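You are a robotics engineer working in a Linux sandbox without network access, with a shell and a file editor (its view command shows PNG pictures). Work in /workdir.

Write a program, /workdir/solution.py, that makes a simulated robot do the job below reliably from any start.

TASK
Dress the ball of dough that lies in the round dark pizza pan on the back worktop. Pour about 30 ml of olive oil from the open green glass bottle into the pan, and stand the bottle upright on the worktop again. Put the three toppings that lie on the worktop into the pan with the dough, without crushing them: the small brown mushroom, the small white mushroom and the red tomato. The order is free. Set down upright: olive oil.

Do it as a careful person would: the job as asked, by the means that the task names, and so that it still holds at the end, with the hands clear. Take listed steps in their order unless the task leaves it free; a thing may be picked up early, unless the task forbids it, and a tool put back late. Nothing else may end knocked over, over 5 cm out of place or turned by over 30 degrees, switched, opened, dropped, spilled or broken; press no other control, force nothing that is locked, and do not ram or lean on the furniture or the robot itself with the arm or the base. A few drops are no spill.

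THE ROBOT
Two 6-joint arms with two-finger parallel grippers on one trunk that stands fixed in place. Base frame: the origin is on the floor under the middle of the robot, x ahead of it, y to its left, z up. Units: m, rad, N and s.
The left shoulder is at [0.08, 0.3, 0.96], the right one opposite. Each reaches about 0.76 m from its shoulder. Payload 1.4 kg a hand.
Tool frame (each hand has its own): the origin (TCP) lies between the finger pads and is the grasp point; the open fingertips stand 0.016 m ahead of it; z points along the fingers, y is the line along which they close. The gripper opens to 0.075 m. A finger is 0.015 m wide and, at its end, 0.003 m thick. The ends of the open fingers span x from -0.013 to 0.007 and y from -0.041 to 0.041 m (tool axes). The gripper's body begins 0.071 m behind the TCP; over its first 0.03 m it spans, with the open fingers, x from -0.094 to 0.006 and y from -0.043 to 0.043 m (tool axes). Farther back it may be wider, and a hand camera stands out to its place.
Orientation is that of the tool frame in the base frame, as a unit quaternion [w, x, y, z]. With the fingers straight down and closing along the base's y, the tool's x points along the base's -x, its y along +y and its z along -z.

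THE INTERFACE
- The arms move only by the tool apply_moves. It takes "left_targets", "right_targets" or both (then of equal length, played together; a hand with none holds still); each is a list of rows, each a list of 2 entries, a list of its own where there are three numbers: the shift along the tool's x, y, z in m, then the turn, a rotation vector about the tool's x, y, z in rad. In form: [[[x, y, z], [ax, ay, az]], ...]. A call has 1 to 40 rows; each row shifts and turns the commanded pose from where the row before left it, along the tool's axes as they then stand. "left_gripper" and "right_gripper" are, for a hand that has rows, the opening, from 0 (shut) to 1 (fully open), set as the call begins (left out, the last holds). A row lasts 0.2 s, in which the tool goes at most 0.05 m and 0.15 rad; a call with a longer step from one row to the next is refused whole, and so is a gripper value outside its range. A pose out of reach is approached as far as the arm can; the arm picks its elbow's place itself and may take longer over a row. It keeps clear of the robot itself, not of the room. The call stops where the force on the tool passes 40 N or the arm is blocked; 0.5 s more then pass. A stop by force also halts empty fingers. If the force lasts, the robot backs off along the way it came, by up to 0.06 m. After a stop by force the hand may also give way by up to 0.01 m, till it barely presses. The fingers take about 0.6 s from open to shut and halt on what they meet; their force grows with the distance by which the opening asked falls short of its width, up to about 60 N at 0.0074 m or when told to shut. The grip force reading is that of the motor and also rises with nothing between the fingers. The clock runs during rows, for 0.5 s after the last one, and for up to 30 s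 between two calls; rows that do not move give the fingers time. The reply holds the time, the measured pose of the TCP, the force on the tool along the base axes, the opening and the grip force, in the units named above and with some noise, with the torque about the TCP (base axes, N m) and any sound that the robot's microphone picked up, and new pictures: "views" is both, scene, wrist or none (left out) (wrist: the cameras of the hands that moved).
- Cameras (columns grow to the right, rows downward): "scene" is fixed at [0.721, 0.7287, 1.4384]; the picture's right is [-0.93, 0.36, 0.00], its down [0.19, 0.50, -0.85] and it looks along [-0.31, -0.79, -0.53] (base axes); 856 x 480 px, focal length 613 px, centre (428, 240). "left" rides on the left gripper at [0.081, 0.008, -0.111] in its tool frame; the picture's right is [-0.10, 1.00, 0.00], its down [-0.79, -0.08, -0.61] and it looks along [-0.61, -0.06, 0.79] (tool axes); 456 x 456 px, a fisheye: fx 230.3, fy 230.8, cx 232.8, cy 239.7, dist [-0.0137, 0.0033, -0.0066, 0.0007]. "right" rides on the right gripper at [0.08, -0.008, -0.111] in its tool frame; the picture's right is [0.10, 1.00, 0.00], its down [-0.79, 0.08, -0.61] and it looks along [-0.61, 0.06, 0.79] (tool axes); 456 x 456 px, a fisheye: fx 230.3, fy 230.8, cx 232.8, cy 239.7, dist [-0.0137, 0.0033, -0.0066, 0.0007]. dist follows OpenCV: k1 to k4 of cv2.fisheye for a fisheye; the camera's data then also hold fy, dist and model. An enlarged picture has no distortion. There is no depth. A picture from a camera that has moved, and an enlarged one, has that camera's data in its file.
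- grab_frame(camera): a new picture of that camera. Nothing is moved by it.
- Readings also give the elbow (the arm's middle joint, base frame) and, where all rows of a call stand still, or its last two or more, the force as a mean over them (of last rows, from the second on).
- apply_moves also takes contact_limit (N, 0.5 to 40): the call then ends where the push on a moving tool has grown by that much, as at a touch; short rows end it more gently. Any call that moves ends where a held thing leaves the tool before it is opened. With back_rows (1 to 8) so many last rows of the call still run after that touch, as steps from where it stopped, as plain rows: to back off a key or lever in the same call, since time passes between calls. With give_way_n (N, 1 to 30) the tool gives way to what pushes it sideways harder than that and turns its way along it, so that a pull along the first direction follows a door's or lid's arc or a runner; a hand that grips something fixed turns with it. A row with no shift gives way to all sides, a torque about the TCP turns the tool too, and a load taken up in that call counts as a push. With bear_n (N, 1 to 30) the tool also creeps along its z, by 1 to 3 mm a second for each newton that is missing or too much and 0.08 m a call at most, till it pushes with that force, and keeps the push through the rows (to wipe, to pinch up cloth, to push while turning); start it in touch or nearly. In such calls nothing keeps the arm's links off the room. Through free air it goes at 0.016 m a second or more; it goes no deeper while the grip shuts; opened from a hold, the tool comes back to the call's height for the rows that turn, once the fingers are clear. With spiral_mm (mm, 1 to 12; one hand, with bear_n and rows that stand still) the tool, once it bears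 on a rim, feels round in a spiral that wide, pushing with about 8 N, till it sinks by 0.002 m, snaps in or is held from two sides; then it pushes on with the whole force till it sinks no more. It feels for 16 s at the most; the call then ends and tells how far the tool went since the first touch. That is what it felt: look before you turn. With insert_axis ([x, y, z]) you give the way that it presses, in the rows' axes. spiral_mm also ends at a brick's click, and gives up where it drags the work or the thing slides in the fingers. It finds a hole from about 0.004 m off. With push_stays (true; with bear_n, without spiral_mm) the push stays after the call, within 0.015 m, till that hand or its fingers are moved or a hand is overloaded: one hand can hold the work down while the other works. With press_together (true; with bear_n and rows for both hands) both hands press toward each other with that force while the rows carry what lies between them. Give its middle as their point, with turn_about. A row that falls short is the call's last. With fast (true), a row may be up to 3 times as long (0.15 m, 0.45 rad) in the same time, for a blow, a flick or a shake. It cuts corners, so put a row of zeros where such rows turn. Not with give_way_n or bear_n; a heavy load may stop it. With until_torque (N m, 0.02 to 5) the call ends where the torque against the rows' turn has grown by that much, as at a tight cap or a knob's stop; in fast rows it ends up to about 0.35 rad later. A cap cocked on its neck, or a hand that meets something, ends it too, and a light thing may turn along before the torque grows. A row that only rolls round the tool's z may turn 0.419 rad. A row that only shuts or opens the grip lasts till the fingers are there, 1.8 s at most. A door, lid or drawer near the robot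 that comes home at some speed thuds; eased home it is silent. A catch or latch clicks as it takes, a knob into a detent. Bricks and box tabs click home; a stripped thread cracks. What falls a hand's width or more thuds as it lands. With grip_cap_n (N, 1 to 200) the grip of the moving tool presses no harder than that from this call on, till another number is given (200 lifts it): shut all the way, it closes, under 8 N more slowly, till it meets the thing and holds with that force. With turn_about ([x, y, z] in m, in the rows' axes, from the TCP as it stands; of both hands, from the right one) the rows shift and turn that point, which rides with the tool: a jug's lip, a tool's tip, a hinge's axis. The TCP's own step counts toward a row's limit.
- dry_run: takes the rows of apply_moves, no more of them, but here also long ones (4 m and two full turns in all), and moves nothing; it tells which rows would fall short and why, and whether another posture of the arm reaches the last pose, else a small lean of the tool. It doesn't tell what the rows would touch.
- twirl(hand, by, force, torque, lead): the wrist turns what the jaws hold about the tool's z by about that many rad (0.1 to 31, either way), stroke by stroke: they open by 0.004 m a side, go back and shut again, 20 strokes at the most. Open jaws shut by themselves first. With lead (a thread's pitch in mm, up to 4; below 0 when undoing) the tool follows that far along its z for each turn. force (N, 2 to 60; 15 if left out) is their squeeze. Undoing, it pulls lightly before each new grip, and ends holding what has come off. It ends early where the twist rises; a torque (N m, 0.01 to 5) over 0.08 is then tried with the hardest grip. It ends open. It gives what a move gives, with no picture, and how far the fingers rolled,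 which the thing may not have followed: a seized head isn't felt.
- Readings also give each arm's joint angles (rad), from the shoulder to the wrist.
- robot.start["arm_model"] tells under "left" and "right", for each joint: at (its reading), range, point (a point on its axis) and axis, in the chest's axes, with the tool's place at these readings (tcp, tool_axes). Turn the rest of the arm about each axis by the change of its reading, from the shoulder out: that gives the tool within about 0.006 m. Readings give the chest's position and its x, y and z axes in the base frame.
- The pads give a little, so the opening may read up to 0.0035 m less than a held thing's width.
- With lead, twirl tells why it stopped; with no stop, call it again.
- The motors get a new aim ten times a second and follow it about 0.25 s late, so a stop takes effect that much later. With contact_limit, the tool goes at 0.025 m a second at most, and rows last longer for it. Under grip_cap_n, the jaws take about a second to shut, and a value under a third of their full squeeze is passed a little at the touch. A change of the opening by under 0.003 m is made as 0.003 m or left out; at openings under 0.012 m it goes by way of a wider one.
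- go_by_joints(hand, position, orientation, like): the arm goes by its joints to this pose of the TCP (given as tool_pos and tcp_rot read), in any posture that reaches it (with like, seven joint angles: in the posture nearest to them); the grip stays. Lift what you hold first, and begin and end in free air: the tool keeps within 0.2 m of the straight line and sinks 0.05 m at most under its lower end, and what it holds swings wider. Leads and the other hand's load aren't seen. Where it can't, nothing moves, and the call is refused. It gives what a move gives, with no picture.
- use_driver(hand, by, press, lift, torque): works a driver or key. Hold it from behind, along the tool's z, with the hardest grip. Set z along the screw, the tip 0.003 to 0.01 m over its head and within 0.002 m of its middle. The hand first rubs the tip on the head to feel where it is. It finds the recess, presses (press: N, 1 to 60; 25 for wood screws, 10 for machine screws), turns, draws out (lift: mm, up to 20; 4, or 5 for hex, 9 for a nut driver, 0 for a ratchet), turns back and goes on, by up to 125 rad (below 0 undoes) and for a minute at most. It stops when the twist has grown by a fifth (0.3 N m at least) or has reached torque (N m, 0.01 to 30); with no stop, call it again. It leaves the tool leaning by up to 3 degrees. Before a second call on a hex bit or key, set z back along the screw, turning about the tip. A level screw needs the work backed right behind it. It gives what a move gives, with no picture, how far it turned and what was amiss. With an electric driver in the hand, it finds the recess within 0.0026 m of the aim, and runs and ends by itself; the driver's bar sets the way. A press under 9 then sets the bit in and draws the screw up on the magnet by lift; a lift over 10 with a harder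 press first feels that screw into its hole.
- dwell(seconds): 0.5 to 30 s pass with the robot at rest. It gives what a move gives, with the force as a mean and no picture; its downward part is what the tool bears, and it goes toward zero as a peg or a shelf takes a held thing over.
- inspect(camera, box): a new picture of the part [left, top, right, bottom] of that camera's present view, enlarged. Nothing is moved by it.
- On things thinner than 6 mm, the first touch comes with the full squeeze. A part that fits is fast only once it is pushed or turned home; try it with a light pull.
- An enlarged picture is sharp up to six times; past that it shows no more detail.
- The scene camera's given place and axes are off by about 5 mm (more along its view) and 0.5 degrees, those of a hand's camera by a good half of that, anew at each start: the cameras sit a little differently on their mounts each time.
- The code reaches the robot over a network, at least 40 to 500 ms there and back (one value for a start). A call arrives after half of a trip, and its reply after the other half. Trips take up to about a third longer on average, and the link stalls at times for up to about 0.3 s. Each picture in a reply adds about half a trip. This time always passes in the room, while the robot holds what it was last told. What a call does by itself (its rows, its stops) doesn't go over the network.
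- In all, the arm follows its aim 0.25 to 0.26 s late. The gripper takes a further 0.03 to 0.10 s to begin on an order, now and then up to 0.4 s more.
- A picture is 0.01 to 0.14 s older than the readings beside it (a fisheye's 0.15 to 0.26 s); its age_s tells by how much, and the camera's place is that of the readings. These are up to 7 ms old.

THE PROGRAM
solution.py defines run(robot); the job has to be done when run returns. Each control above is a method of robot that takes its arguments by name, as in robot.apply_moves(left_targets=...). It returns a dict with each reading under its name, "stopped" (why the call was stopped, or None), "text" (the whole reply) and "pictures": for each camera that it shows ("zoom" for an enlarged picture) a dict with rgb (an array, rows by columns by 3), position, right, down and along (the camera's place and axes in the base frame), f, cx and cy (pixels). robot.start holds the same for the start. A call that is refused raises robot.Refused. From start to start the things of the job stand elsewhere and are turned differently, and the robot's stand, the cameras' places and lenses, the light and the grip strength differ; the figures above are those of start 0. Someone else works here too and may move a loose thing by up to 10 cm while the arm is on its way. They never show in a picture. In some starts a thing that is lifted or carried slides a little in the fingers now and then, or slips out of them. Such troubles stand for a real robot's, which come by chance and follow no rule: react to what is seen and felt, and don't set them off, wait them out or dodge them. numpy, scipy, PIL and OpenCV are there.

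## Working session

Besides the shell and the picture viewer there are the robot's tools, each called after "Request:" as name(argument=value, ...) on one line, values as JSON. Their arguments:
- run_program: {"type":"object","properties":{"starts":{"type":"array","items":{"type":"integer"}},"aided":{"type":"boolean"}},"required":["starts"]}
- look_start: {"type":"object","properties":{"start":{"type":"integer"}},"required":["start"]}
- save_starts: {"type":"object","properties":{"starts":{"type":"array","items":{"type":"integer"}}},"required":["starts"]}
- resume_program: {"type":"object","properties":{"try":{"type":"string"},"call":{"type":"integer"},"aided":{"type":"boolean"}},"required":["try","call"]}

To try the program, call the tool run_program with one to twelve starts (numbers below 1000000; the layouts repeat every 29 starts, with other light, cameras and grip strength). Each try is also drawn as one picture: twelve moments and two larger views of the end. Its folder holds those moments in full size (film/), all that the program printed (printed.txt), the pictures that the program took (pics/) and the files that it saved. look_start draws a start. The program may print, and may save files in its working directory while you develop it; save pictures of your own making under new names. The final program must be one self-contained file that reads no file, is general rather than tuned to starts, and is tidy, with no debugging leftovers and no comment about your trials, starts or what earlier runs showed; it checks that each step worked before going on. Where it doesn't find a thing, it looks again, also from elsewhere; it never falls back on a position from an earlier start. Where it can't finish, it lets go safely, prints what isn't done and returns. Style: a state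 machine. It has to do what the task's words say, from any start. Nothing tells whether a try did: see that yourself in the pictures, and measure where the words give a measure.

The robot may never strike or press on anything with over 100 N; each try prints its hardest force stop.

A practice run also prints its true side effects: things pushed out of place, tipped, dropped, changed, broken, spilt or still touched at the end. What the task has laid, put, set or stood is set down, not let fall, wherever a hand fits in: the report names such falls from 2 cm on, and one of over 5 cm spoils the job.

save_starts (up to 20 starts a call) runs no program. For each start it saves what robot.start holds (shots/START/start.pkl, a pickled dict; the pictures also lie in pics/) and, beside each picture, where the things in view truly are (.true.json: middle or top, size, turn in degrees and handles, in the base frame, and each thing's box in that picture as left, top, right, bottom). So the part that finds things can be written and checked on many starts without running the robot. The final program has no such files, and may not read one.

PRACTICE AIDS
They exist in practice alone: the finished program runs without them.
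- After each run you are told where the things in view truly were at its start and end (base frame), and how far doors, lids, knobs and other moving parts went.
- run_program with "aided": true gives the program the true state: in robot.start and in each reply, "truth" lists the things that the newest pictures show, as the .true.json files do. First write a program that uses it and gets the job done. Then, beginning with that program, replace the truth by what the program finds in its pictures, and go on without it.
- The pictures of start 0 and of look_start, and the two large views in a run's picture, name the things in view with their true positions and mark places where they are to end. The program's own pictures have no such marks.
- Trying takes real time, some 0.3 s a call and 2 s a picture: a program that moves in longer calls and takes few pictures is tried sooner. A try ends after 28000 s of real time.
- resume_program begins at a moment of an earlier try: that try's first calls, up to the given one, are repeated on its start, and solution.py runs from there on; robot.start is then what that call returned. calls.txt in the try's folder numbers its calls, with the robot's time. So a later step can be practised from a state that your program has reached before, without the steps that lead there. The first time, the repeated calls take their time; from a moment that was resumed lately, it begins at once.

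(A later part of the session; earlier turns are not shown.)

```bash
cd /workdir && ls && ls runs | tail -20 && wc -l src/*.py && cat src/a_head.py src/b_vision.py
```

```text
cache
dev
pics
runs
shots
solution.py
src
src_v1
start0
tools
view
015_start8
016_start13
016_start3
017_start13
017_start20
017_start22
017_start24
018_start12
018_start14
018_start9
019_start104
019_start106
019_start108
019_start110
019_start112
019_start114
019_start121
019_start122
019_start127
019_start133
  132 src/a_head.py
  338 src/b_vision.py
  176 src/c_arm.py
  368 src/d_map.py
  520 src/e_job.py
 1534 total
"""Dresses the dough in the pizza pan: about 30 ml of olive oil, then three toppings.

The hand cameras find the things, and the same sightings correct the arms' pose readings.
Every grasp and every way is checked for reach and clearance before the arm moves.
The oil is measured by the area of its puddle, which the free hand watches.
Class Job is the state machine.
"""
from functools import cached_property
from typing import Callable, NamedTuple

import cv2
import numpy as np
from scipy.optimize import least_squares

rad = np.radians
UP = np.array([0.0, 0.0, 1.0])

# ------------------------------------------------------------------ the things (m, N, ml)

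WORKTOP = 0.82
WORK_AREA = np.array([[0.24, -0.62], [0.90, 0.62]])
PAN_RADIUS, PAN_RIM, PAN_FLOOR, FLOOR_RADIUS = 0.164, 0.843, 0.824, 0.147


# Colours are lightness, redness and yellowness relative to the worktop.
def is_red(light, red, yellow):
    return (red > 0.5) & (light > -0.8)


def is_brown(light, red, yellow):
    return (red > 0.09) & (red < 0.5) & (yellow > 0.1) & (light > 0.1)


def is_cream(light, red, yellow):
    return (light > 0.4) & (abs(red) < 0.12) & (yellow < 0.4)


def is_white(light, red, yellow):
    return is_cream(light, red, yellow) & (yellow < 0.25)


def is_mushroom(*colour):
    return is_brown(*colour) | is_cream(*colour)


class Round(NamedTuple):
    """A thing that looks like a flattened ball."""
    label: str
    radius: float
    half_height: float
    middle: float  # height of its widest part over what it lies on
    top: float
    colour: Callable
    channels: tuple = (1, 0, 0)  # the mix of red, green and blue in which its outline is clearest
    contrast: tuple = (1, 0, 0)  # the mix of lightness, redness and yellowness by which it stands out
    fallen: bool = False  # it may lie any way up


ROUND = {
    "dough": Round("dough", 0.0508, 0.024, 0.017, 0.045, is_cream),
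    "tomato": Round("tomato", 0.0338, 0.028, 0.026, 0.055, is_red, (1, -1, 0), (0, 1, 0)),
    "white": Round("white mushroom", 0.0260, 0.017, 0.029, 0.045, is_white),
    "brown": Round("brown mushroom", 0.0256, 0.016, 0.029, 0.045, is_brown, (2, 0, -1), (1, 1, 1)),
}
FALLEN = {
    "tomato": ROUND["tomato"]._replace(fallen=True),
    "white": ROUND["white"]._replace(fallen=True, radius=0.0253),
    "brown": ROUND["brown"]._replace(fallen=True, radius=0.0247, colour=is_mushroom),
}
TOPPINGS = ("white", "tomato", "brown")
THINGS = (*ROUND, "bottle")
SOFT_GRIP = 5.5

# (height, radius) from the foot to the mouth
BOTTLE = np.array([(0.001, 0.0300), (0.004, 0.0305), (0.131, 0.0305), (0.164, 0.013), (0.198, 0.013)])
BOTTLE_HEIGHT, BOTTLE_MIDDLE = 0.198, 0.10
BOTTLE_WEIGHT, BOTTLE_MASS_HEIGHT = 4.5, 0.075
DRY_TILT = rad(78)  # no oil runs yet
OIL_WANTED = 30.0
OIL_PER_AREA = 2200.0  # ml in a square metre of settled puddle


def label(name):
    return ROUND[name].label if name in ROUND else name


class Trouble(Exception):
    """A step did not work."""


# ------------------------------------------------------------------ geometry

def unit(v):
    return v / np.linalg.norm(v, axis=-1, keepdims=True)


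def turn(vector):
    return cv2.Rodrigues(np.asarray(vector, float))[0]


def turn_vector(rotation):
    return cv2.Rodrigues(np.ascontiguousarray(rotation))[0].ravel()


def attitude(yaw, pitch, roll=0.0):
    """Tool axes whose z points along yaw, pitch below the horizon, with the camera underneath."""
    c, s = np.cos(pitch), np.sin(pitch)
    return turn(yaw * UP) @ np.array([[-s, 0, c], [0, 1, 0], [-c, 0, -s]]) @ turn(roll * UP)


def heading(angle):
    return np.stack([np.cos(angle), np.sin(angle), np.zeros_like(angle)], -1)


def bearing(v):
    return np.arctan2(v[1], v[0])


def at_height(xy, z):
    xy = np.asarray(xy, float)[..., :2]
    return np.concatenate([xy, np.broadcast_to(z, xy.shape[:-1])[..., None]], -1)


def in_work_area(points):
    xy = points[..., :2]
    return ((xy > WORK_AREA[0]) & (xy < WORK_AREA[1])).all(-1)


def grid(xs, ys):
    return np.stack(np.meshgrid(xs, ys, indexing="ij"), -1)


# ------------------------------------------------------------------ pictures

class Picture:
    """A picture with its camera's pose, which can be corrected afterwards."""

    def __init__(self, data):
        self.rgb = data["rgb"].astype(np.float32)
        self.read_position = self.position = np.array(data["position"], float)
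        self.read_axes = self.axes = np.array([data["right"], data["down"], data["along"]], float).T
        self.focal = np.array([data["f"], data.get("fy", data["f"])])
        self.centre = np.array([data["cx"], data["cy"]])
        self.size = np.array(self.rgb.shape[1::-1])
        self.bend = data["dist"] if data.get("model") == "fisheye" else None

    def correct(self, rotation, shift):
        self.position, self.axes = rotation @ self.read_position + shift, rotation @ self.read_axes

    def stretch(self, angle):
        return 1 + sum(k * angle ** (2 * i + 2) for i, k in enumerate(self.bend))

    def project(self, points):
        v = (points - self.position) @ self.axes
        if self.bend is None:
            return self.centre + self.focal * v[..., :2] / np.maximum(v[..., 2:], 1e-3)
        off_axis = np.linalg.norm(v[..., :2], axis=-1, keepdims=True) + 1e-12
        angle = np.arctan2(off_axis, v[..., 2:])
        return self.centre + self.focal * v[..., :2] / off_axis * angle * self.stretch(np.minimum(angle, 1.4))

    def rays(self, pixels):
        xy = (pixels - self.centre) / self.focal
        if self.bend is None:
            return unit(at_height(xy, 1.0)) @ self.axes.T
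        angle = bent = np.linalg.norm(xy, axis=-1, keepdims=True) + 1e-12
        for _ in range(4):
            angle = bent / self.stretch(angle)
        return np.concatenate([xy / bent * np.sin(angle), np.cos(angle)], -1) @ self.axes.T

    def shows(self, pixels):
        inside = ((pixels > 2) & (pixels < self.size - 3)).all(-1)
        if self.bend is not None:
            inside &= np.linalg.norm((pixels - self.centre) / self.focal, axis=-1) < 1.07
        return inside

    @staticmethod
    def sample(image, pixels):
        table = np.asarray(pixels, np.float32).reshape(-1, pixels.shape[-2], 2)
        values = cv2.remap(image, table, None, cv2.INTER_LINEAR, borderMode=cv2.BORDER_REPLICATE)
        return values.reshape(pixels.shape[:-1] + image.shape[2:])

    @cached_property
    def colours(self):
        """Lightness, redness and yellowness as logarithms, so that exposure and cast only shift them."""
        log = np.log(cv2.GaussianBlur(self.rgb, (0, 0), 0.7) + 6)
        return np.dstack([log.mean(2), log[..., 0] - log[..., 1], log[..., 1] - log[..., 2]])

    @cached_property
    def tones(self):
        """The colours relative to those of the worktop."""
        pixels = grid(np.arange(2, self.size[0], 6), np.arange(2, self.size[1], 6)).reshape(-1, 2)
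        pixels = pixels[self.shows(pixels)]
        rays = self.rays(pixels)
        hits = self.position + rays * (WORKTOP - self.position[2]) / np.minimum(rays[:, 2:], -1e-6)
        on_top = in_work_area(hits) & (hits[:, 0] > 0.42)
        pixels = pixels[on_top] if on_top.sum() > 50 else pixels
        return self.colours - np.median(self.colours[pixels[:, 1], pixels[:, 0]], axis=0)


# ------------------------------------------------------------------ finding round things

class Sighting(NamedTuple):
    """A thing's middle in the camera's axes, with the relative errors across and along the view."""
    offset: np.ndarray
    across: float
    along: float
    quality: float

    def point(self, picture):
        return picture.position + picture.axes @ self.offset


def has_colour(thing, tones):
    return thing.colour(*np.moveaxis(tones, -1, 0))


def flatness(thing, way):
    return np.sqrt(way[2] ** 2 + (thing.half_height / thing.radius) ** 2 * (1 - way[2] ** 2))


def squash(level=0.0, slanting=0.0):
    return np.array([[1 + level, slanting], [slanting, 1 - level]])


def colour_seeds(picture, thing):
    """Directions and angular radii of the largest discs that fit into patches of a thing's colour."""
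    mask = has_colour(thing, picture.tones).astype(np.uint8)
    for outline in cv2.findContours(mask, cv2.RETR_LIST, cv2.CHAIN_APPROX_SIMPLE)[0]:
        if cv2.contourArea(outline) < 1500:
            cv2.drawContours(mask, [outline], 0, 1, cv2.FILLED)
    depth = cv2.distanceTransform(mask, cv2.DIST_L2, 5)
    rows, columns = np.nonzero((depth >= 3) & (depth == cv2.dilate(depth, np.ones((7, 7)))))
    taken = []
    for i in np.argsort(-depth[rows, columns])[:200]:
        pixel, radius = np.array([columns[i], rows[i]], float), depth[rows[i], columns[i]]
        if all(np.linalg.norm(pixel - other) > reach for other, reach in taken):
            taken.append((pixel, radius))
            way, *rim = picture.rays(pixel + radius * np.array([(0, 0), (1, 0), (0, 1), (-1, 0), (0, -1)]))
            yield way, np.linalg.norm(rim - way, axis=1).mean() / flatness(thing, way)


def measure_round(picture, thing, way, angle, held=False):
    """Fits an ellipse to a round thing's outline near a guess; None where there is none of that colour."""
    signal = cv2.GaussianBlur(picture.rgb @ np.float32(thing.channels), (0, 0), 0.7)
    spokes = heading(np.linspace(0, 2 * np.pi, 48, endpoint=False))[:, :2]
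    each, near, pixel = np.arange(len(spokes)), np.arange(-2, 3), 1 / picture.focal[0]
    shape = np.diag([1.0, flatness(thing, way)])
    for least, most in ((0.6, 1.55), (0.8, 1.2)):
        level = unit(np.cross(way, UP + 1e-6))
        plane = shape @ [level, np.cross(way, level)]
        radii = np.arange(least * angle - pixel, most * angle + 2 * pixel, pixel / 2)
        pixels = picture.project(picture.position + way + radii[:, None] * (spokes @ plane)[:, None])
        profile = picture.sample(signal, pixels)
        fall = np.maximum(profile[:, :-2] - profile[:, 2:], 1e-3)
        edge = np.clip(fall.argmax(1), 2, fall.shape[1] - 3)
        weights = fall[each[:, None], edge[:, None] + near] ** 2
        reach = radii[edge + 1] + pixel / 2 * (weights @ near) / weights.sum(1)
        seen = picture.shows(pixels[each, np.minimum(edge + 5, len(radii) - 1)])
        if seen.mean() < 0.55:
            return None
        points, tolerance = (reach[:, None] * spokes)[seen] / angle, 0.03 + 0.25 * pixel / angle
        fit = least_squares(lambda x: (np.linalg.norm((points - x[:2]) @ squash(*x[3:]), axis=1) - x[2]) / tolerance,
                            [0, 0, np.median(reach[seen]) / angle] + [0, 0] * thing.fallen, loss="cauchy")
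        shape = np.linalg.pinv(squash(*fit.x[3:])) @ shape
        longest, shortest = np.linalg.svd(shape)[1]
        way, angle, shape = unit(way + angle * fit.x[:2] @ plane), angle * fit.x[2] * longest, shape / longest
        if not 3 * pixel < angle < 0.6 or thing.fallen and shortest < 0.52 * longest:
            return None
    ring = spokes @ shape @ [level, np.cross(way, level)]
    inner, outer = (picture.sample(picture.tones, picture.project(picture.position + way + radius * ring))
                    for radius in (0.7 * angle, 1.15 * angle + 2 * pixel))
    stands_out = (inner - outer) @ thing.contrast > 0.25
    fitting = ((abs(fit.fun) < 2) & stands_out[seen]).sum() / len(spokes)
    if fitting < 0.45 or not held and (fitting < 0.55 or has_colour(thing, inner).mean() < 0.45):
        return None
    doubt = 1 + 8 * (1 - fitting) + thing.fallen
    return Sighting(way @ picture.axes * thing.radius / np.sin(np.arctan(angle)),
                    doubt * (0.3 * pixel + 0.015 * angle), doubt * (0.02 + 0.4 * pixel / angle), fitting)


def find_round(picture, thing, expected=None):
    """All sightings of a round thing that could lie on the worktop."""
    seeds = []
    for way, angle in colour_seeds(picture, thing):
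        distance = thing.radius / np.sin(angle)
        height = picture.position[2] + way[2] * distance - WORKTOP - thing.middle
        if abs(height) < 0.02 + 0.4 * distance and distance < 1.6:
            seeds.append((abs(height) / distance, way, angle))
    seeds = [seed[1:] for seed in sorted(seeds, key=lambda seed: seed[0])[:5]]
    if expected is not None and picture.shows(picture.project(expected)):
        offset = expected - picture.position
        seeds.append((unit(offset), thing.radius / np.linalg.norm(offset)))
    return [s for s in (measure_round(picture, thing, *seed) for seed in seeds) if s is not None]


# ------------------------------------------------------------------ finding the bottle and the pan

def edge_scores(picture, pixels, normals, reach):
    """How much like an outline it looks at each half pixel along the normals: a step with calm outside."""
    steps = np.arange(-reach - 1, reach + 4.1, 0.5)
    line = pixels[:, None] + steps[:, None] * normals[:, None]
    sideways = normals[:, None, ::-1] * [1, -1]
    profile = np.mean([picture.sample(picture.colours, line + k * sideways) for k in range(-2, 3)], axis=0)
    step = ((profile[:, 4:] - profile[:, :-4]) ** 2).sum(2)
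    step /= step + 0.1 ** 2
    return (step[:, :-6] - 0.3 * (step[:, 5:-1] + step[:, 6:])).astype(np.float32)


def fit_outline(picture, outline, guess, spread):
    """The parameters near guess for which outline(parameters) lies best on edges, and how well."""
    guess, spread = np.array(guess, float), np.array(spread, float)
    best, chance = guess, np.random.default_rng(0)
    for width in (1.0, 0.35, 0.12):
        points, outward = outline(best)
        pixels = picture.project(points)
        seen = picture.shows(pixels)
        if seen.mean() < 0.5:
            return guess, 0.0
        normals = unit(picture.project(points + 1e-4 * outward) - pixels)
        slopes = np.stack([100 * ((picture.project(outline(best + nudge / 100)[0]) - pixels) * normals).sum(1)
                           for nudge in np.diag(spread)], 1)[seen]
        reach = min(int(3 * width * np.linalg.norm(slopes, axis=1).max()) + 3, 120)
        scores = edge_scores(picture, pixels[seen], normals[seen], reach)
        mean, covariance = np.zeros(len(guess)), width ** 2 * np.eye(len(guess))
        for _ in range(7):
            blur = np.sqrt(((slopes @ covariance) * slopes).sum(1).mean())
            smooth = cv2.GaussianBlur(scores, (2 * int(blur) + 3, 1), max(0.3, 0.35 * blur))
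            tries = chance.multivariate_normal(mean, covariance, 2500)
            places = np.clip(np.rint(2 * (tries @ slopes.T + reach)).astype(int), 0, scores.shape[1] - 1)
            quality = smooth[np.arange(len(scores)), places].mean(1)
            elite = np.argsort(quality - 0.004 * ((tries + (best - guess) / spread) ** 2).sum(1))[-40:]
            mean, covariance = tries[elite].mean(0), 1.3 * np.cov(tries[elite].T) + 1e-6 * np.eye(len(guess))
        best = best + mean * spread
    return best, quality[elite].mean()


def bottle_outline(eye, foot, axis, up_to=BOTTLE_HEIGHT):
    """Points on the bottle's outline as seen from eye, and the outward directions there."""
    height = (eye - foot) @ axis
    toward = eye - foot - height * axis
    distance = np.linalg.norm(toward)
    plane = np.array([toward, np.cross(axis, toward)]) / distance
    z = np.tile(np.linspace(0.004, up_to - 0.003, 36), 2)
    radius = np.interp(z, *BOTTLE.T)
    slope = (np.interp(z + 0.001, *BOTTLE.T) - np.interp(z - 0.001, *BOTTLE.T)) / 0.002
    around = np.arccos(np.clip((radius + slope * (height - z)) / distance, -0.9, 0.9)) * np.repeat([1, -1], 36)
    radial = heading(around)[:, :2] @ plane
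    points = [foot + z[:, None] * axis + radius[:, None] * radial]
    outward = [radial - slope[:, None] * axis]
    for (z, radius), side, count in ((BOTTLE[0], -1, 19), (BOTTLE[-1], 1, 7)):
        if z <= up_to:
            radial = heading(np.linspace(-1.1, 1.1, count) + np.pi * (side * (height - z) > 0))[:, :2] @ plane
            points.append(foot + z * axis + radius * radial)
            across = np.cross(np.cross(axis, radial), points[-1] - eye)
            outward.append(across * side * np.sign(across @ axis)[:, None])
    return np.vstack(points), unit(np.vstack(outward))


def measure_bottle(picture, foot, axis, shift, lean, up_to=BOTTLE_HEIGHT):
    """The bottle's foot and axis near a guess, and how well its outline fits."""
    sideways = unit(np.cross(axis, picture.position - foot))
    plane = np.array([sideways, np.cross(sideways, axis)])

    def pose(x):
        leaning = unit(axis + x[3:] @ plane)
        return x[:3] - BOTTLE_MIDDLE * leaning, leaning

    x, quality = fit_outline(picture, lambda x: bottle_outline(picture.position, *pose(x), up_to),
                             np.r_[foot + BOTTLE_MIDDLE * axis, 0, 0], [shift] * 3 + [lean] * 2)
    return (*pose(x), quality)


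def column_means(picture, image, places, heights, aside=0.0):
    """The mean of an image over upright lines at the places; NaN where they are mostly out of view."""
    sideways = unit(np.cross(at_height(places, WORKTOP) - picture.position, UP))
    points = (at_height(places, WORKTOP) + aside * sideways)[..., None, :] + heights[:, None] * UP
    pixels = picture.project(points)
    seen = picture.shows(pixels)
    mean = (picture.sample(image, pixels) * seen).sum(-1) / np.maximum(seen.sum(-1), 1)
    return np.where(seen.mean(-1) > 0.6, mean, np.nan)


def peaks(places, scores, least, apart):
    """The best places with a score over least, at least that far apart."""
    places, scores, found = places.reshape(-1, 2), np.nan_to_num(scores.ravel(), nan=-np.inf), []
    while scores.max() > least and len(found) < 6:
        found.append(places[scores.argmax()])
        scores = np.where(np.linalg.norm(places - found[-1], axis=1) < apart, -np.inf, scores)
    return found


def places_near(low, high, step=0.008):
    return grid(*(np.arange(a, b, step) for a, b in zip(low, high)))


def bottle_likeness(picture, places):
    """High where an upright thing with a yellow-green foot and a dark top stands at a place."""
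    light, red, yellow = np.moveaxis(cv2.GaussianBlur(picture.tones, (0, 0), 1.0), -1, 0)
    green = np.clip(yellow - 2.5 * np.maximum(red, 0) - 2 * np.maximum(light - 0.1, 0), 0, 0.3) / 0.3
    foot, body, neck = np.linspace(0, 0.012, 3), np.linspace(0.02, 0.13, 8), np.linspace(0.145, 0.19, 4)

    def contrast(image, heights, inner, outer):
        mean = [column_means(picture, image, places, heights, aside) for aside in (-outer, -inner, inner, outer)]
        return (mean[1] + mean[2] - mean[0] - mean[3]) / 2

    dark = np.clip(-light, -0.4, 0.6)
    return (contrast(green, foot, 0.018, 0.045) + 0.5 * contrast(green, body, 0.018, 0.045)
            + 0.7 * contrast(dark, neck, 0.006, 0.035))


def find_bottle(picture, low, high):
    """The sighting of the upright bottle between two corners, or None."""
    places, best = places_near(low, high), None
    for place in peaks(places, bottle_likeness(picture, places), 0.25, 0.04)[:3]:
        foot, axis, quality = measure_bottle(picture, at_height(place, WORKTOP), UP, 0.008, 0.015)
        if quality > (best[0] if best else 0.52):
            best = quality, foot + BOTTLE_MIDDLE * axis
    return best and Sighting((best[1] - picture.position) @ picture.axes, 0.006, 0.025, best[0] + 0.1)


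def find_brown_posts(pictures):
    """Places of upright reddish-brown things, such as a pepper mill, that the pictures agree on."""
    places, shares = places_near(*WORK_AREA), []
    for picture in pictures:
        red = cv2.GaussianBlur(picture.tones[..., 1], (0, 0), 1.2)
        brown = ((red > 0.08) & (red < 0.7) & (picture.tones[..., 0] < 0.4)).astype(np.float32)
        shares.append(column_means(picture, brown, places, np.linspace(0.005, 0.11, 8)))
    return peaks(places, np.nansum(shares, axis=0) / np.maximum(np.isfinite(shares).sum(0), 2), 0.6, 0.06)


def measure_pan(picture, guess):
    """How well a pan's rim fits near a guess, and its middle."""
    outward = heading(np.linspace(0, 2 * np.pi, 90, endpoint=False))
    middle, quality = fit_outline(picture, lambda x: (x + PAN_RADIUS * outward, outward),
                                  at_height(guess, PAN_RIM), [0.03, 0.03, 0.002])
    return quality, middle[:2]


# ------------------------------------------------------------------ measuring the oil

class Puddle:
    """Measures the oil on the pan's floor by comparing enlarged pictures with one of the dry pan."""
    CELL = 0.0015

    def __init__(self, pan, spot, dry):
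        steps = np.arange(-0.16, 0.16, self.CELL)
        self.points = at_height(pan + grid(steps, steps), PAN_FLOOR)
        self.floor = np.linalg.norm(self.points[..., :2] - pan, axis=-1) < FLOOR_RADIUS + 0.006
        self.near_spot = np.linalg.norm(self.points[..., :2] - spot, axis=-1) < 0.04
        self.dry = self.from_above(dry)

    def from_above(self, picture):
        pixels = picture.project(self.points)
        self.floor &= picture.shows(pixels)
        return cv2.GaussianBlur(picture.sample(picture.colours, pixels), (0, 0), 1.3)

    def volume(self, picture):
        change = self.from_above(picture) - self.dry
        change -= np.median(change[self.floor], axis=0)
        noise = 1.5 * np.median(abs(change[self.floor]), axis=0)
        wet = (change[..., 2] > max(0.085, 3 * noise[2])) | (change[..., 0] > max(0.14, 4 * noise[0]))
        disc = cv2.getStructuringElement(cv2.MORPH_ELLIPSE, (7, 7))
        wet = cv2.morphologyEx((wet & self.floor).astype(np.uint8), cv2.MORPH_CLOSE, disc)
        wet = cv2.morphologyEx(wet, cv2.MORPH_OPEN, disc)
        cv2.drawContours(wet, cv2.findContours(wet, cv2.RETR_EXTERNAL, cv2.CHAIN_APPROX_SIMPLE)[0], -1, 1, cv2.FILLED)
        patches = cv2.connectedComponents(wet)[1]
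        self.wet = np.isin(patches, patches[self.near_spot & (wet > 0)])
        return self.wet.sum() * self.CELL ** 2 * OIL_PER_AREA
```

```bash
cd /workdir && cat src/c_arm.py src/d_map.py
```

```text
# ------------------------------------------------------------------ the arms

JOINTS = [0, 1, 3, 4, 5, 6]  # the moving ones among the seven readings
STIFFNESS = np.array([80.0, 80.0, 80.0, 10.0, 10.0, 10.0])  # N m / rad
STRETCHED = rad(14)  # the elbow's angle when the arm is straight
SLACK = rad(3)
CAMERA = np.array([0.081, 0.0, -0.111])
OPENING = 0.075


def mirrored(*balls):
    return [(x, side * y, z, radius) for x, y, z, radius in balls for side in (1, -1)]


# balls (x, y, z, radius) in the tool frame that cover the open fingers and the rest of the hand
FINGERS = np.array(mirrored((-0.003, 0.038, 0.009, 0.007), (-0.006, 0.036, -0.012, 0.010),
                            (-0.010, 0.034, -0.032, 0.014), (-0.014, 0.030, -0.056, 0.018),
                            (-0.045, 0.030, -0.058, 0.016)))
HAND = np.array(mirrored((-0.018, 0.022, -0.092, 0.027), (-0.070, 0.022, -0.092, 0.027), (0.088, 0.008, -0.120, 0.017))
                + [(0.015, 0, -0.125, 0.012), (0.05, 0, -0.123, 0.012), (-0.044, 0, -0.135, 0.033),
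                   (-0.044, 0, -0.185, 0.035), (-0.044, 0, -0.24, 0.042), (-0.11, 0, -0.165, 0.042)])


def gripping(width, *held):
    """Balls for the fingers when they are that far apart, and for what they hold."""
    fingers = FINGERS.copy()
    fingers[:, 1] -= np.sign(fingers[:, 1]) * (OPENING - min(width, OPENING)) / 2
    return np.vstack([fingers, *held])


class Arm:
    """One arm. Joint angles are true ones: the readings plus an offset that the pictures tell."""

    def __init__(self, name, start):
        model, chest = start["arm_model"][name], np.array(start["chest position"])
        self.name = name
        self.rest = np.array(model["at"])[JOINTS]
        self.limits = np.array(model["range"])[JOINTS].T + [[rad(5)], [-rad(5)]]
        self.limits[0, 1], self.limits[0, 2], self.limits[1, 2] = rad(-55), STRETCHED + rad(8), rad(158)
        self.points = np.array(model["point"])[JOINTS] + chest
        self.axes = unit(np.array(model["axis"])[JOINTS])
        self.cross = np.cross(np.eye(3), self.axes[:, None])
        self.tcp = np.array(model["tcp"]) + chest
        u, _, v = np.linalg.svd(np.array(model["tool_axes"]).T)
        self.tool = u @ v
        self.shoulder = self.points[0]
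        self.side = np.sign(self.shoulder[1])
        self.offset = np.zeros(6)
        self.load, self.mass_at = 0.0, np.zeros(3)
        self.holds, self.grip = None, FINGERS
        self.read(start)
        self.restart()
        self.home_reading = self.solve([0.30, 0.28 * self.side, 1.13], attitude(-rad(10) * self.side, rad(58)))

    def read(self, reply):
        self.reading = np.array(reply[self.name + "_joint angles"])[JOINTS]
        self.width = reply[self.name + "_width"]

    def restart(self):
        """Takes the measured pose as the commanded one."""
        self.aim, self.trim, self.commanded = self.reading, np.zeros(6), self.reading

    @property
    def q(self):
        return self.aim + self.offset

    @property
    def home(self):
        """A posture high over the worktop's edge, from which the camera sees it all."""
        return self.home_reading + self.offset

    def chain(self, q):
        """The tool's position and axes and the joints' points and axes, for one or many postures."""
        angle = (q - self.rest)[..., None, None]
        turns = np.eye(3) + np.sin(angle) * self.cross + (1 - np.cos(angle)) * (self.cross @ self.cross)
        rotation, shift = np.broadcast_to(np.eye(3), turns.shape[:-3] + (3, 3)), 0.0
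        points, axes = np.empty(q.shape + (3,)), np.empty(q.shape + (3,))
        for i in range(6):
            points[..., i, :], axes[..., i, :] = rotation @ self.points[i] + shift, rotation @ self.axes[i]
            rotation = rotation @ turns[..., i, :, :]
            shift = points[..., i, :] - rotation @ self.points[i]
        return rotation @ self.tcp + shift, rotation @ self.tool, points, axes

    def pose(self, q=None):
        """The tool's pose in a posture; without one, where it has got to."""
        return self.chain(self.reading + self.offset if q is None else q)[:2]

    def correction(self, offset):
        """The rotation and shift from what is read to what is true."""
        (p0, r0), (p1, r1) = self.pose(self.reading), self.pose(self.reading + offset)
        return r1 @ r0.T, p1 - r1 @ r0.T @ p0

    def solve(self, position, rotation, seed=None, slack=0.0):
        """The posture for a tool pose, or None. Plans leave the slack in the joints' ranges for corrections."""
        q = self.rest.copy() if seed is None else seed.copy()
        low, high = self.limits + self.offset + [[-slack], [slack]]
        for _ in range(25):
            p, r, points, axes = self.chain(q)
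            error = np.r_[position - p, 0.2 * turn_vector(rotation @ r.T)]
            if error @ error < 2e-4 ** 2:
                return q
            jacobian = np.hstack([np.cross(axes, p - points), 0.2 * axes]).T
            step = np.linalg.solve(jacobian.T @ jacobian + 1e-4 * np.eye(6), jacobian.T @ error)
            before, q = q, np.clip(q + step * min(1, 0.5 / abs(step).max()), low, high)
            if abs(q - before).max() < 2e-4:
                break
        return None

    def follow(self, poses, seed=None, slack=0.0):
        """The postures for a sequence of tool poses, or None."""
        path = []
        for position, rotation in poses:
            seed = self.solve(position, rotation, seed, slack)
            if seed is None:
                return None
            path.append(seed)
        return path

    def rise(self, q, height):
        """Postures straight up from q; the fingers lift toward the horizon where the reach demands it."""
        (position, rotation), path = self.pose(q), []
        for z in np.linspace(0, height, int(height / 0.035) + 2)[1:]:
            for tilt in [0.0] if self.holds == "bottle" else rad([0, 5, 10, 16, 24]):
                higher = self.solve(position + z * UP, rotation @ turn([0, -tilt, 0]), q)
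                if higher is not None:
                    break
            else:
                break
            q, rotation = higher, rotation @ turn([0, -tilt, 0])
            path.append(q)
        return path

    def balls(self, q, grip):
        """Middles and radii of balls that cover the grip, the hand and the forearm, in this order."""
        position, rotation, points, _ = self.chain(q)
        own = np.vstack([grip, HAND])
        share = np.linspace(0.2, 1, 5)[:, None]
        forearm = (1 - share) * points[..., 3:4, :] + share * points[..., 2:3, :]
        hand = position[..., None, :] + own[:, :3] @ np.swapaxes(rotation, -1, -2)
        return np.concatenate([hand, forearm], -2), np.r_[own[:, 3], [0.037] * len(share)]

    def sag(self, q):
        """How far the joints give for each newton that the hand carries."""
        position, rotation, points, axes = self.chain(q)
        return np.cross(axes, (position + rotation @ self.mass_at)[..., None, :] - points)[..., 2] / STIFFNESS

    def rows(self, path, speed, load, trim):
        """Rows that lead smoothly along the postures while load and trim change to the given ones."""
        aims = dense([self.aim] + [q - self.offset for q in path], least=8)
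        share = np.linspace(0, 1, len(aims))[:, None]
        commands = aims + self.trim + share * (trim - self.trim)
        commands += self.sag(aims) * (self.load + share * (load - self.load))
        commands[0] = self.commanded
        positions, rotations = self.pose(commands)
        turns = [np.linalg.norm(turn_vector(a.T @ b)) for a, b in zip(rotations, rotations[1:])]
        bend = np.clip(commands[1:, 2] - STRETCHED, 0.2, 1.0)
        lengths = np.max([np.linalg.norm(np.diff(positions, axis=0), axis=1) / 0.042, np.array(turns) / 0.12,
                          abs(np.diff(commands[:, 2])) / (0.16 * bend)], axis=0)
        along = np.r_[0, np.cumsum(lengths + 1e-9)]
        time = np.linspace(0, 1, int(1.5 * along[-1] / speed) + 2)[1:]
        commands = np.array([np.interp(time ** 2 * (3 - 2 * time) * along[-1], along, c) for c in commands.T]).T
        rows, (p0, r0) = [], self.pose(self.commanded)
        for p1, r1 in zip(*self.pose(commands)):
            rows.append([((p1 - p0) @ r0).tolist(), turn_vector(r0.T @ r1).tolist()])
            p0, r0 = p1, r1
        self.aim, self.load, self.trim, self.commanded = aims[-1], load, trim, commands[-1]
        return rows


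def dense(path, least=1):
    """The postures of a path in joint space, with small steps between them."""
    legs = [np.linspace(a, b, max(int(abs(b - a).max() / 0.04) + 1, least // (len(path) - 1)) + 1)[1:]
            for a, b in zip(path, path[1:])]
    return np.vstack([path[0], *legs])


# ------------------------------------------------------------------ the map

OFFSET_SPREAD = rad([1.5, 2.0, 2.0, 4.0, 3.0, 4.0])
OFFSET_DRIFT = rad([0.3, 0.4, 0.4, 0.8, 0.6, 0.8])  # over a long move


class Map:
    """Where the things are. One Kalman filter holds their places and the arms' joint offsets."""

    def __init__(self, arms):
        self.arms = arms
        self.slot = {arm.name: slice(6 * i, 6 * i + 6) for i, arm in enumerate(arms)}
        self.slot.update({name: slice(12 + 3 * i, 15 + 3 * i) for i, name in enumerate(THINGS)})
        self.state = np.zeros(12 + 3 * len(THINGS))  # for each thing x, y and how much higher than usual it lies
        self.covariance = np.diag(np.r_[OFFSET_SPREAD, OFFSET_SPREAD, [1, 1, 0] * len(THINGS)] ** 2)
        self.last_look = {arm.name: arm.reading for arm in arms}
        self.known, self.lost, self.fallen, self.posts = set(), set(), set(), []
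        self.pan_from_dough = None

    def place(self, name):
        return self.state[self.slot[name]][:2].copy()

    def looks(self, name):
        return FALLEN[name] if name in self.fallen else ROUND[name]

    def lose(self, *names):
        """Notes that things may now lie anywhere and any way up."""
        self.lost.update(names)
        self.fallen.update(FALLEN.keys() & names)

    @property
    def pan(self):
        return None if self.pan_from_dough is None else self.place("dough") + self.pan_from_dough

    @property
    def lying(self):
        return self.known - {arm.holds for arm in self.arms}

    def in_pan(self, place):
        return self.pan is not None and np.linalg.norm(place - self.pan) < FLOOR_RADIUS

    def middle(self, name, state=None):
        point = (self.state if state is None else state)[self.slot[name]]
        ground = PAN_FLOOR if name == "dough" or self.in_pan(point[:2]) else WORKTOP
        return point + (ground + (BOTTLE_MIDDLE if name == "bottle" else ROUND[name].middle)) * UP

    def put(self, name, place, spread):
        """Notes that a thing is now about there."""
        self.state, self.covariance = self.moved(name, place, spread)
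        self.known.add(name)

    def moved(self, name, place, spread):
        state, covariance, slot = self.state.copy(), self.covariance.copy(), self.slot[name]
        covariance[slot], covariance[:, slot] = 0, 0
        state[slot] = at_height(place, 0.0)
        covariance[slot, slot] = np.diag([spread, spread, 0.007 * (name in self.fallen)]) ** 2
        return state, covariance

    def weigh(self, arm, picture, name, sighting, anew):
        """How surprising a sighting is, and the filter's state after it."""
        prior, covariance = self.moved(name, sighting.point(picture), 0.3) if anew else (self.state, self.covariance)
        state, slopes = prior, np.zeros((3, len(prior)))
        slopes[:, self.slot[name]] = np.eye(3)
        for _ in range(3):
            middle = self.middle(name, state)
            if arm:
                offset = state[self.slot[arm.name]]
                picture.correct(*arm.correction(offset))
                points, axes = arm.chain(arm.reading + offset)[2:]
                slopes[:, self.slot[arm.name]] = np.cross(middle - points, axes).T
            view = sighting.point(picture) - picture.position
            along = np.outer(view, view)
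            across = sighting.across if arm else sighting.across + 0.012
            noise = sighting.along ** 2 * along + across ** 2 * (view @ view * np.eye(3) - along)
            miss = sighting.point(picture) - middle + slopes @ (state - prior)
            weight = np.linalg.inv(slopes @ covariance @ slopes.T + noise + 0.0015 ** 2 * np.eye(3))
            gain = covariance @ slopes.T @ weight
            state = prior + gain @ miss
        return miss @ weight @ miss, state, covariance - gain @ slopes @ covariance

    def take(self, arm, picture, name, sightings, anew):
        """Takes the sighting that best fits the thing in its known place, or anew in another one."""
        options = []
        for sighting in sightings if anew or name in self.known else []:
            surprise, state, covariance = self.weigh(arm, picture, name, sighting, anew)
            middle = self.middle(name, state)
            if surprise < 20 and not anew or surprise < 10 and self.could_be(name, sighting, picture.position, middle):
                options.append((30 * sighting.quality - surprise, state, covariance))
        if options:
            _, self.state, self.covariance = best_of(options)
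            self.known.add(name)
            for each in self.arms:
                each.offset = self.state[self.slot[each.name]]
        if arm:
            picture.correct(*arm.correction(arm.offset))
        return bool(options)

    def could_be(self, name, sighting, eye, middle):
        """Whether a sighting in a new place may be believed: it is clear, and no other thing is in its way."""
        if name in self.known - self.lost and (sighting.along > 0.1 or np.linalg.norm(middle - self.middle(name)) > 0.14):
            return False
        line = np.linspace(eye, middle, 200)
        hidden = any(np.linalg.norm(line - self.middle(other), axis=1).min() < max(ROUND[other].radius, 0.03)
                     for other in (self.lying & set(ROUND)) - self.lost - {name})
        return not hidden and in_work_area(middle) and sighting.quality > 0.68

    def absorb(self, pictures):
        """Updates the map from pictures by arm (None: the scene camera) and returns the round things seen."""
        drift, found, seen = np.r_[np.zeros(12), [0.0007, 0.0007, 0] * len(THINGS)], [], set()
        for arm, picture in pictures.items():
            if arm:
                travel = np.linalg.norm(arm.reading - self.last_look[arm.name])
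                drift[self.slot[arm.name]] = OFFSET_DRIFT * np.clip(travel, 0.15, 1)
                self.last_look[arm.name] = arm.reading
            for name in ROUND:
                if all(each.holds != name for each in self.arms):
                    sightings = find_round(picture, self.looks(name), self.middle(name) if name in self.known else None)
                    if sightings:
                        found.append((arm, picture, name, sightings))
        self.covariance = self.covariance + np.diag(drift ** 2)
        found.sort(key=lambda each: min(sighting.along for sighting in each[3]))
        for elsewhere in (False, True):
            waiting, found = found, []
            for arm, picture, name, sightings in waiting:
                if self.take(arm, picture, name, sightings, anew=elsewhere and name not in seen):
                    seen.add(name)
                else:
                    found.append((arm, picture, name, sightings))
        return seen

    def absorb_bottle(self, arm, picture):
        """Updates the bottle's place, if the picture shows it upright."""
        if arm:
            picture.correct(*arm.correction(arm.offset))
        near = "bottle" in self.known - self.lost
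        low, high = (self.place("bottle") - 0.13, self.place("bottle") + 0.13) if near else WORK_AREA
        sighting = find_bottle(picture, low, high)
        return sighting is not None and any(self.take(arm, picture, "bottle", [sighting], anew) for anew in (False, True))

    def absorb_pan(self, pictures):
        """Finds the pan's rim round the dough, which counts as lying in the middle unless it clearly does not."""
        quality, middle = best_of([measure_pan(picture, self.place("dough")) for picture in pictures])
        if quality > 0.35:
            aside = middle - self.place("dough")
            self.pan_from_dough = aside if np.linalg.norm(aside) > 0.02 and quality > 0.45 else np.zeros(2)
        return quality > 0.35

    def obstacles(self, without):
        """Upright cylinders (x, y, radius, top) round all that stands on the worktop."""
        cylinders = [(*post, 0.028, WORKTOP + 0.15) for post in self.posts]
        for name in self.lying - {without}:
            x, y, z = self.middle(name)
            if name == "bottle":
                cylinders += [(x, y, 0.031, WORKTOP + 0.15), (x, y, 0.017, WORKTOP + BOTTLE_HEIGHT)]
            else:
                thing = ROUND[name]
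                top = z - thing.middle + thing.top
                cylinders += [(x, y, thing.radius, (z + top) / 2), (x, y, 0.8 * thing.radius, top)]
        return np.array(cylinders).reshape(-1, 4)

    def clearance(self, arm, postures, grip=None, without=None):
        """The least gap between the arm and anything else, in each posture."""
        grip = arm.grip if grip is None else grip
        middles, radii = arm.balls(np.asarray(postures), grip)
        cylinders = self.obstacles(without)
        beside = np.linalg.norm(middles[..., None, :2] - cylinders[:, :2], axis=-1) - cylinders[:, 2]
        above = middles[..., 2:] - cylinders[:, 3]
        if self.pan is not None:
            from_wall = abs(np.linalg.norm(middles[..., None, :2] - self.pan, axis=-1) - PAN_RADIUS + 0.005) - 0.006
            beside, above = np.dstack([beside, from_wall]), np.dstack([above, middles[..., 2:] - PAN_RIM])
        gaps = np.hypot(np.maximum(beside, 0), np.maximum(above, 0)) + np.minimum(np.maximum(beside, above), 0)
        # the fingers and what they hold are meant to come close to the worktop
        ground = middles[..., 2:] - WORKTOP + 0.025 * (np.arange(len(radii)) < len(grip))[:, None]
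        other = self.arms[arm is self.arms[0]]
        other_middles, other_radii = other.balls(other.q, other.grip)
        apart = np.linalg.norm(middles[..., None, :] - other_middles, axis=-1) - other_radii - 0.01
        return (np.dstack([gaps, ground, apart]).min(-1) - radii).min(-1)


# ------------------------------------------------------------------ planning

ROOMY = 0.03
STANDOFFS = (0.09, 0.045, 0.0)
LIFT = 0.055
SPOT_BEARINGS = {"white": rad(-70), "tomato": rad(-160), "brown": rad(100)}


def lifted(position, rotation, height=LIFT):
    """A pose above the given one, drawn back a little to spare a stretched arm."""
    return position + height * (UP - 0.25 * at_height(rotation[:, 2], 0.0)), rotation


def backed(position, rotation, distance):
    return position - distance * rotation[:, 2], rotation


def awkwardness(arm, swing):
    """Turning the hand aside counts more where the wrist then swings out over the cluttered ends of the worktop."""
    return abs(swing) * (2.5 if swing * arm.side < 0 else 1)


def strain(path):
    """A nearly straight arm is to be avoided: it is slow, and its force readings are poor."""
    return 0.03 * max(rad(55) - min(q[2] for q in path), 0)


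def best_of(options):
    return max(options, key=lambda option: option[0], default=None)


def plan_route(world, arm, goal):
    """Postures that lead to goal with room to spare, over things if need be."""
    def options():
        yield [goal]
        for height in (0.04, 0.09, 0.15, 0.22):
            up, down = arm.rise(arm.q, height), arm.rise(goal, height)[::-1]
            yield up + [goal]
            yield down + [goal]
            yield up + down + [goal]
            if arm.holds != "bottle":
                yield up + [arm.home] + down + [goal]

    rated = []
    for path in options():
        postures = dense([arm.q] + path)
        gaps, positions = world.clearance(arm, postures), arm.pose(postures)[0]
        wanted = np.minimum(*(gaps[end] + 0.2 * np.linalg.norm(positions - positions[end], axis=1) for end in (0, -1)))
        rated.append(((gaps - np.minimum(wanted, ROOMY)).min(), gaps.min() - min(gaps[0], 0.006), path))
        if rated[-1][0] > -0.003:
            return path
    _, spare, path = best_of(rated)
    if spare < -0.003:
        raise Trouble("there is no free way")
    return path


def plan_spot(world, arm, name, pitch, held):
    """The score and tool pose for setting down a topping, held at that point of the tool, beside the dough."""
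    thing, options = ROUND[name], []
    grip = gripping(2 * thing.radius + 0.012)
    others = [other for other in world.known & set(ROUND) if other != name]
    for angle in rad(np.arange(0, 360, 15)):
        spot = at_height(world.pan + 0.1 * heading(angle)[:2], PAN_FLOOR + max(world.middle(name)[2] - WORKTOP, 0.02))
        room = min(np.linalg.norm(spot[:2] - world.place(other)) - ROUND[other].radius - thing.radius
                   + 0.015 * (other == "dough") for other in others)
        for swing in rad([0, 20, -20]) if room > 0.015 else []:
            rotation = attitude(bearing(spot - arm.shoulder) + swing, pitch)
            pose = spot - rotation @ held, rotation
            path = arm.follow([lifted(*pose), pose, backed(*pose, 0.05)])
            if path is not None:
                gap = min(world.clearance(arm, dense(path), grip, without=name).min(), 0.018)
                options.append((gap + 0.5 * min(room - ROOMY, 0) - 0.004 * abs(swing) - strain(path)
                                + 0.002 * (np.cos(angle - SPOT_BEARINGS[name]) - 1), pose))
    return best_of(options)


def topping_grasp_pose(world, name, rotation):
    """At full stretch, where the fingers lie low, they take the thing nearer to their tips."""
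    middle = world.middle(name)
    return backed(at_height(middle, max(middle[2], WORKTOP + 0.024)), rotation, 0.006 * (-rotation[2, 2] < np.sin(rad(38))))


def plan_topping_grasp(world, name):
    """The arm and tool axes with which a topping is best taken and set down again."""
    middle, options = world.middle(name), []
    for arm in sorted(world.arms, key=lambda arm: np.linalg.norm(middle - arm.shoulder)):
        for pitch in rad([58, 51, 66, 45, 40, 36, 33]):
            grasps = []
            for swing in rad([0, 15, -15, 30, -30, 45, -45, 60, -60]):
                pose = topping_grasp_pose(world, name, attitude(bearing(middle - arm.shoulder) + swing, pitch))
                path = arm.follow([backed(*pose, STANDOFFS[0]), pose, lifted(*pose)])
                if path is not None:
                    gap = min(world.clearance(arm, dense(path), FINGERS, without=name).min(), 0.025)
                    if gap > 0.003:
                        grasps.append((gap - 0.004 * awkwardness(arm, swing) - strain(path), pose[1]))
            if grasps:
                score, rotation = best_of(grasps)
                spot = plan_spot(world, arm, name, pitch, np.zeros(3))
                options.append((score + (spot[0] if spot else -0.01) - 0.006 * abs(pitch - rad(55)), arm, rotation))
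                if options[-1][0] > 0.038:
                    return arm, rotation
        if options and best_of(options)[0] > 0.02:
            break
    if not options:
        raise Trouble(f"the {ROUND[name].label} cannot be reached")
    return best_of(options)[1:]


def bottle_grasp_pose(world, rotation, height):
    return at_height(world.place("bottle") + 0.008 * unit(rotation[:2, 2]), WORKTOP + height), rotation


def plan_bottle_grasp(world, arm):
    """The tool axes and the height for taking the bottle from the side."""
    options = []
    for height, pitch, dislike in ((0.095, rad(21), 0.0), (0.102, rad(24), 0.002), (0.110, rad(27), 0.005)):
        for swing in rad([0, 12, -12, 24, -24, 36, -36]):
            rotation = attitude(bearing(world.middle("bottle") - arm.shoulder) + swing, pitch)
            pose = bottle_grasp_pose(world, rotation, height)
            path = arm.follow([backed(*pose, STANDOFFS[0]), pose, lifted(*pose)])
            if path is not None:
                gap = min(world.clearance(arm, dense(path), FINGERS, without="bottle").min(), 0.025)
                if gap > 0.003:
                    options.append((gap - dislike - 0.01 * awkwardness(arm, swing), rotation, height))
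    if not options:
        raise Trouble("the bottle cannot be reached")
    return best_of(options)[1:]


def plan_pour_spot(world, arm):
    """Where the oil is to land: on the pan's floor near the robot, well clear of the dough and the wall."""
    angles = rad(180 + arm.side * np.array([50, 35, 65, 20, 5, -10]))
    spots = world.pan + 0.098 * heading(angles)[:, :2]
    return spots[np.argmax(np.minimum(np.linalg.norm(spots - world.place("dough"), axis=1), 0.09))]


def plan_pour(world, arm, spot, foot, axis):
    """Postures that roll the held bottle, a step at a time, from upright until its mouth is low over the spot."""
    mouth, grasp_pitch, options = foot + BOTTLE_HEIGHT * axis, np.arctan2(-axis[2], -axis[0]), []
    rolls = rad(np.r_[0:78:8, 78:102:0.8])
    for low_pitch, swing in [(rad(pitch), rad(swing)) for pitch in (5, 14) for swing in (15, 5, 25, -5, 35)]:
        yaw, poses = bearing(at_height(spot, 0.0) - arm.shoulder) + arm.side * swing, []
        for roll in rolls:
            pitch = np.interp(roll, rad([0, 64]), [grasp_pitch, low_pitch])
            rotation = attitude(yaw, pitch, arm.side * roll)
            rising = (rotation @ axis)[2]
            height = WORKTOP + 0.08 + BOTTLE_HEIGHT * max(rising, 0) + 0.031 * np.sqrt(1 - min(rising ** 2, 1))
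            short = 0.08 * max(1 - roll / rad(56), 0) * heading(yaw + arm.side * rad(70))
            poses.append((at_height(spot, height) + short - rotation @ mouth, rotation))
        path = arm.follow(poses, arm.q)
        if path is not None:
            gap = min(world.clearance(arm, path).min(), 0.025)
            if gap > 0.003:
                options.append((gap - strain(path) - 0.001 * len(options), path))
                if options[-1][0] > 0.015:
                    break
    if not options:
        raise Trouble("there is no room to pour")
    return best_of(options)[1]


def plan_stand(world, arm, wish, pose_at):
    """The free place for the bottle nearest to wish; pose_at gives the tool's pose for a place of its foot."""
    options = []
    for shift in [(0, 0)] + [distance * heading(angle)[:2] for distance in (0.02, 0.04, 0.07, 0.1)
                             for angle in rad([-90, 90, -45, 45, 0])]:
        stand = wish + np.r_[shift, 0]
        pose = pose_at(stand)
        path = arm.follow([lifted(*pose), pose, backed(*pose, 0.06)], arm.q)
        if path is not None and np.linalg.norm(stand[:2] - world.pan) > PAN_RADIUS + 0.033:
            gap = min(world.clearance(arm, dense(path[:2])).min(), world.clearance(arm, dense(path[1:]), FINGERS).min())
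            if gap > 0.002:
                return stand
            options.append((gap, stand))
    return best_of(options)[1] if options else wish


def plan_view(world, arm, target, views):
    """The first posture with room to spare in which the camera sees target from (yaw, elevation, distance)."""
    for yaw, elevation, distance in views:
        rotation = attitude(yaw + arm.side * rad(12), elevation + rad(5))
        eye = target - distance * attitude(yaw, elevation)[:, 2]
        q = arm.solve(eye - rotation @ CAMERA, rotation)
        if q is not None and world.clearance(arm, [q])[0] > ROOMY:
            return q
    raise Trouble("there is no place to look from")
```

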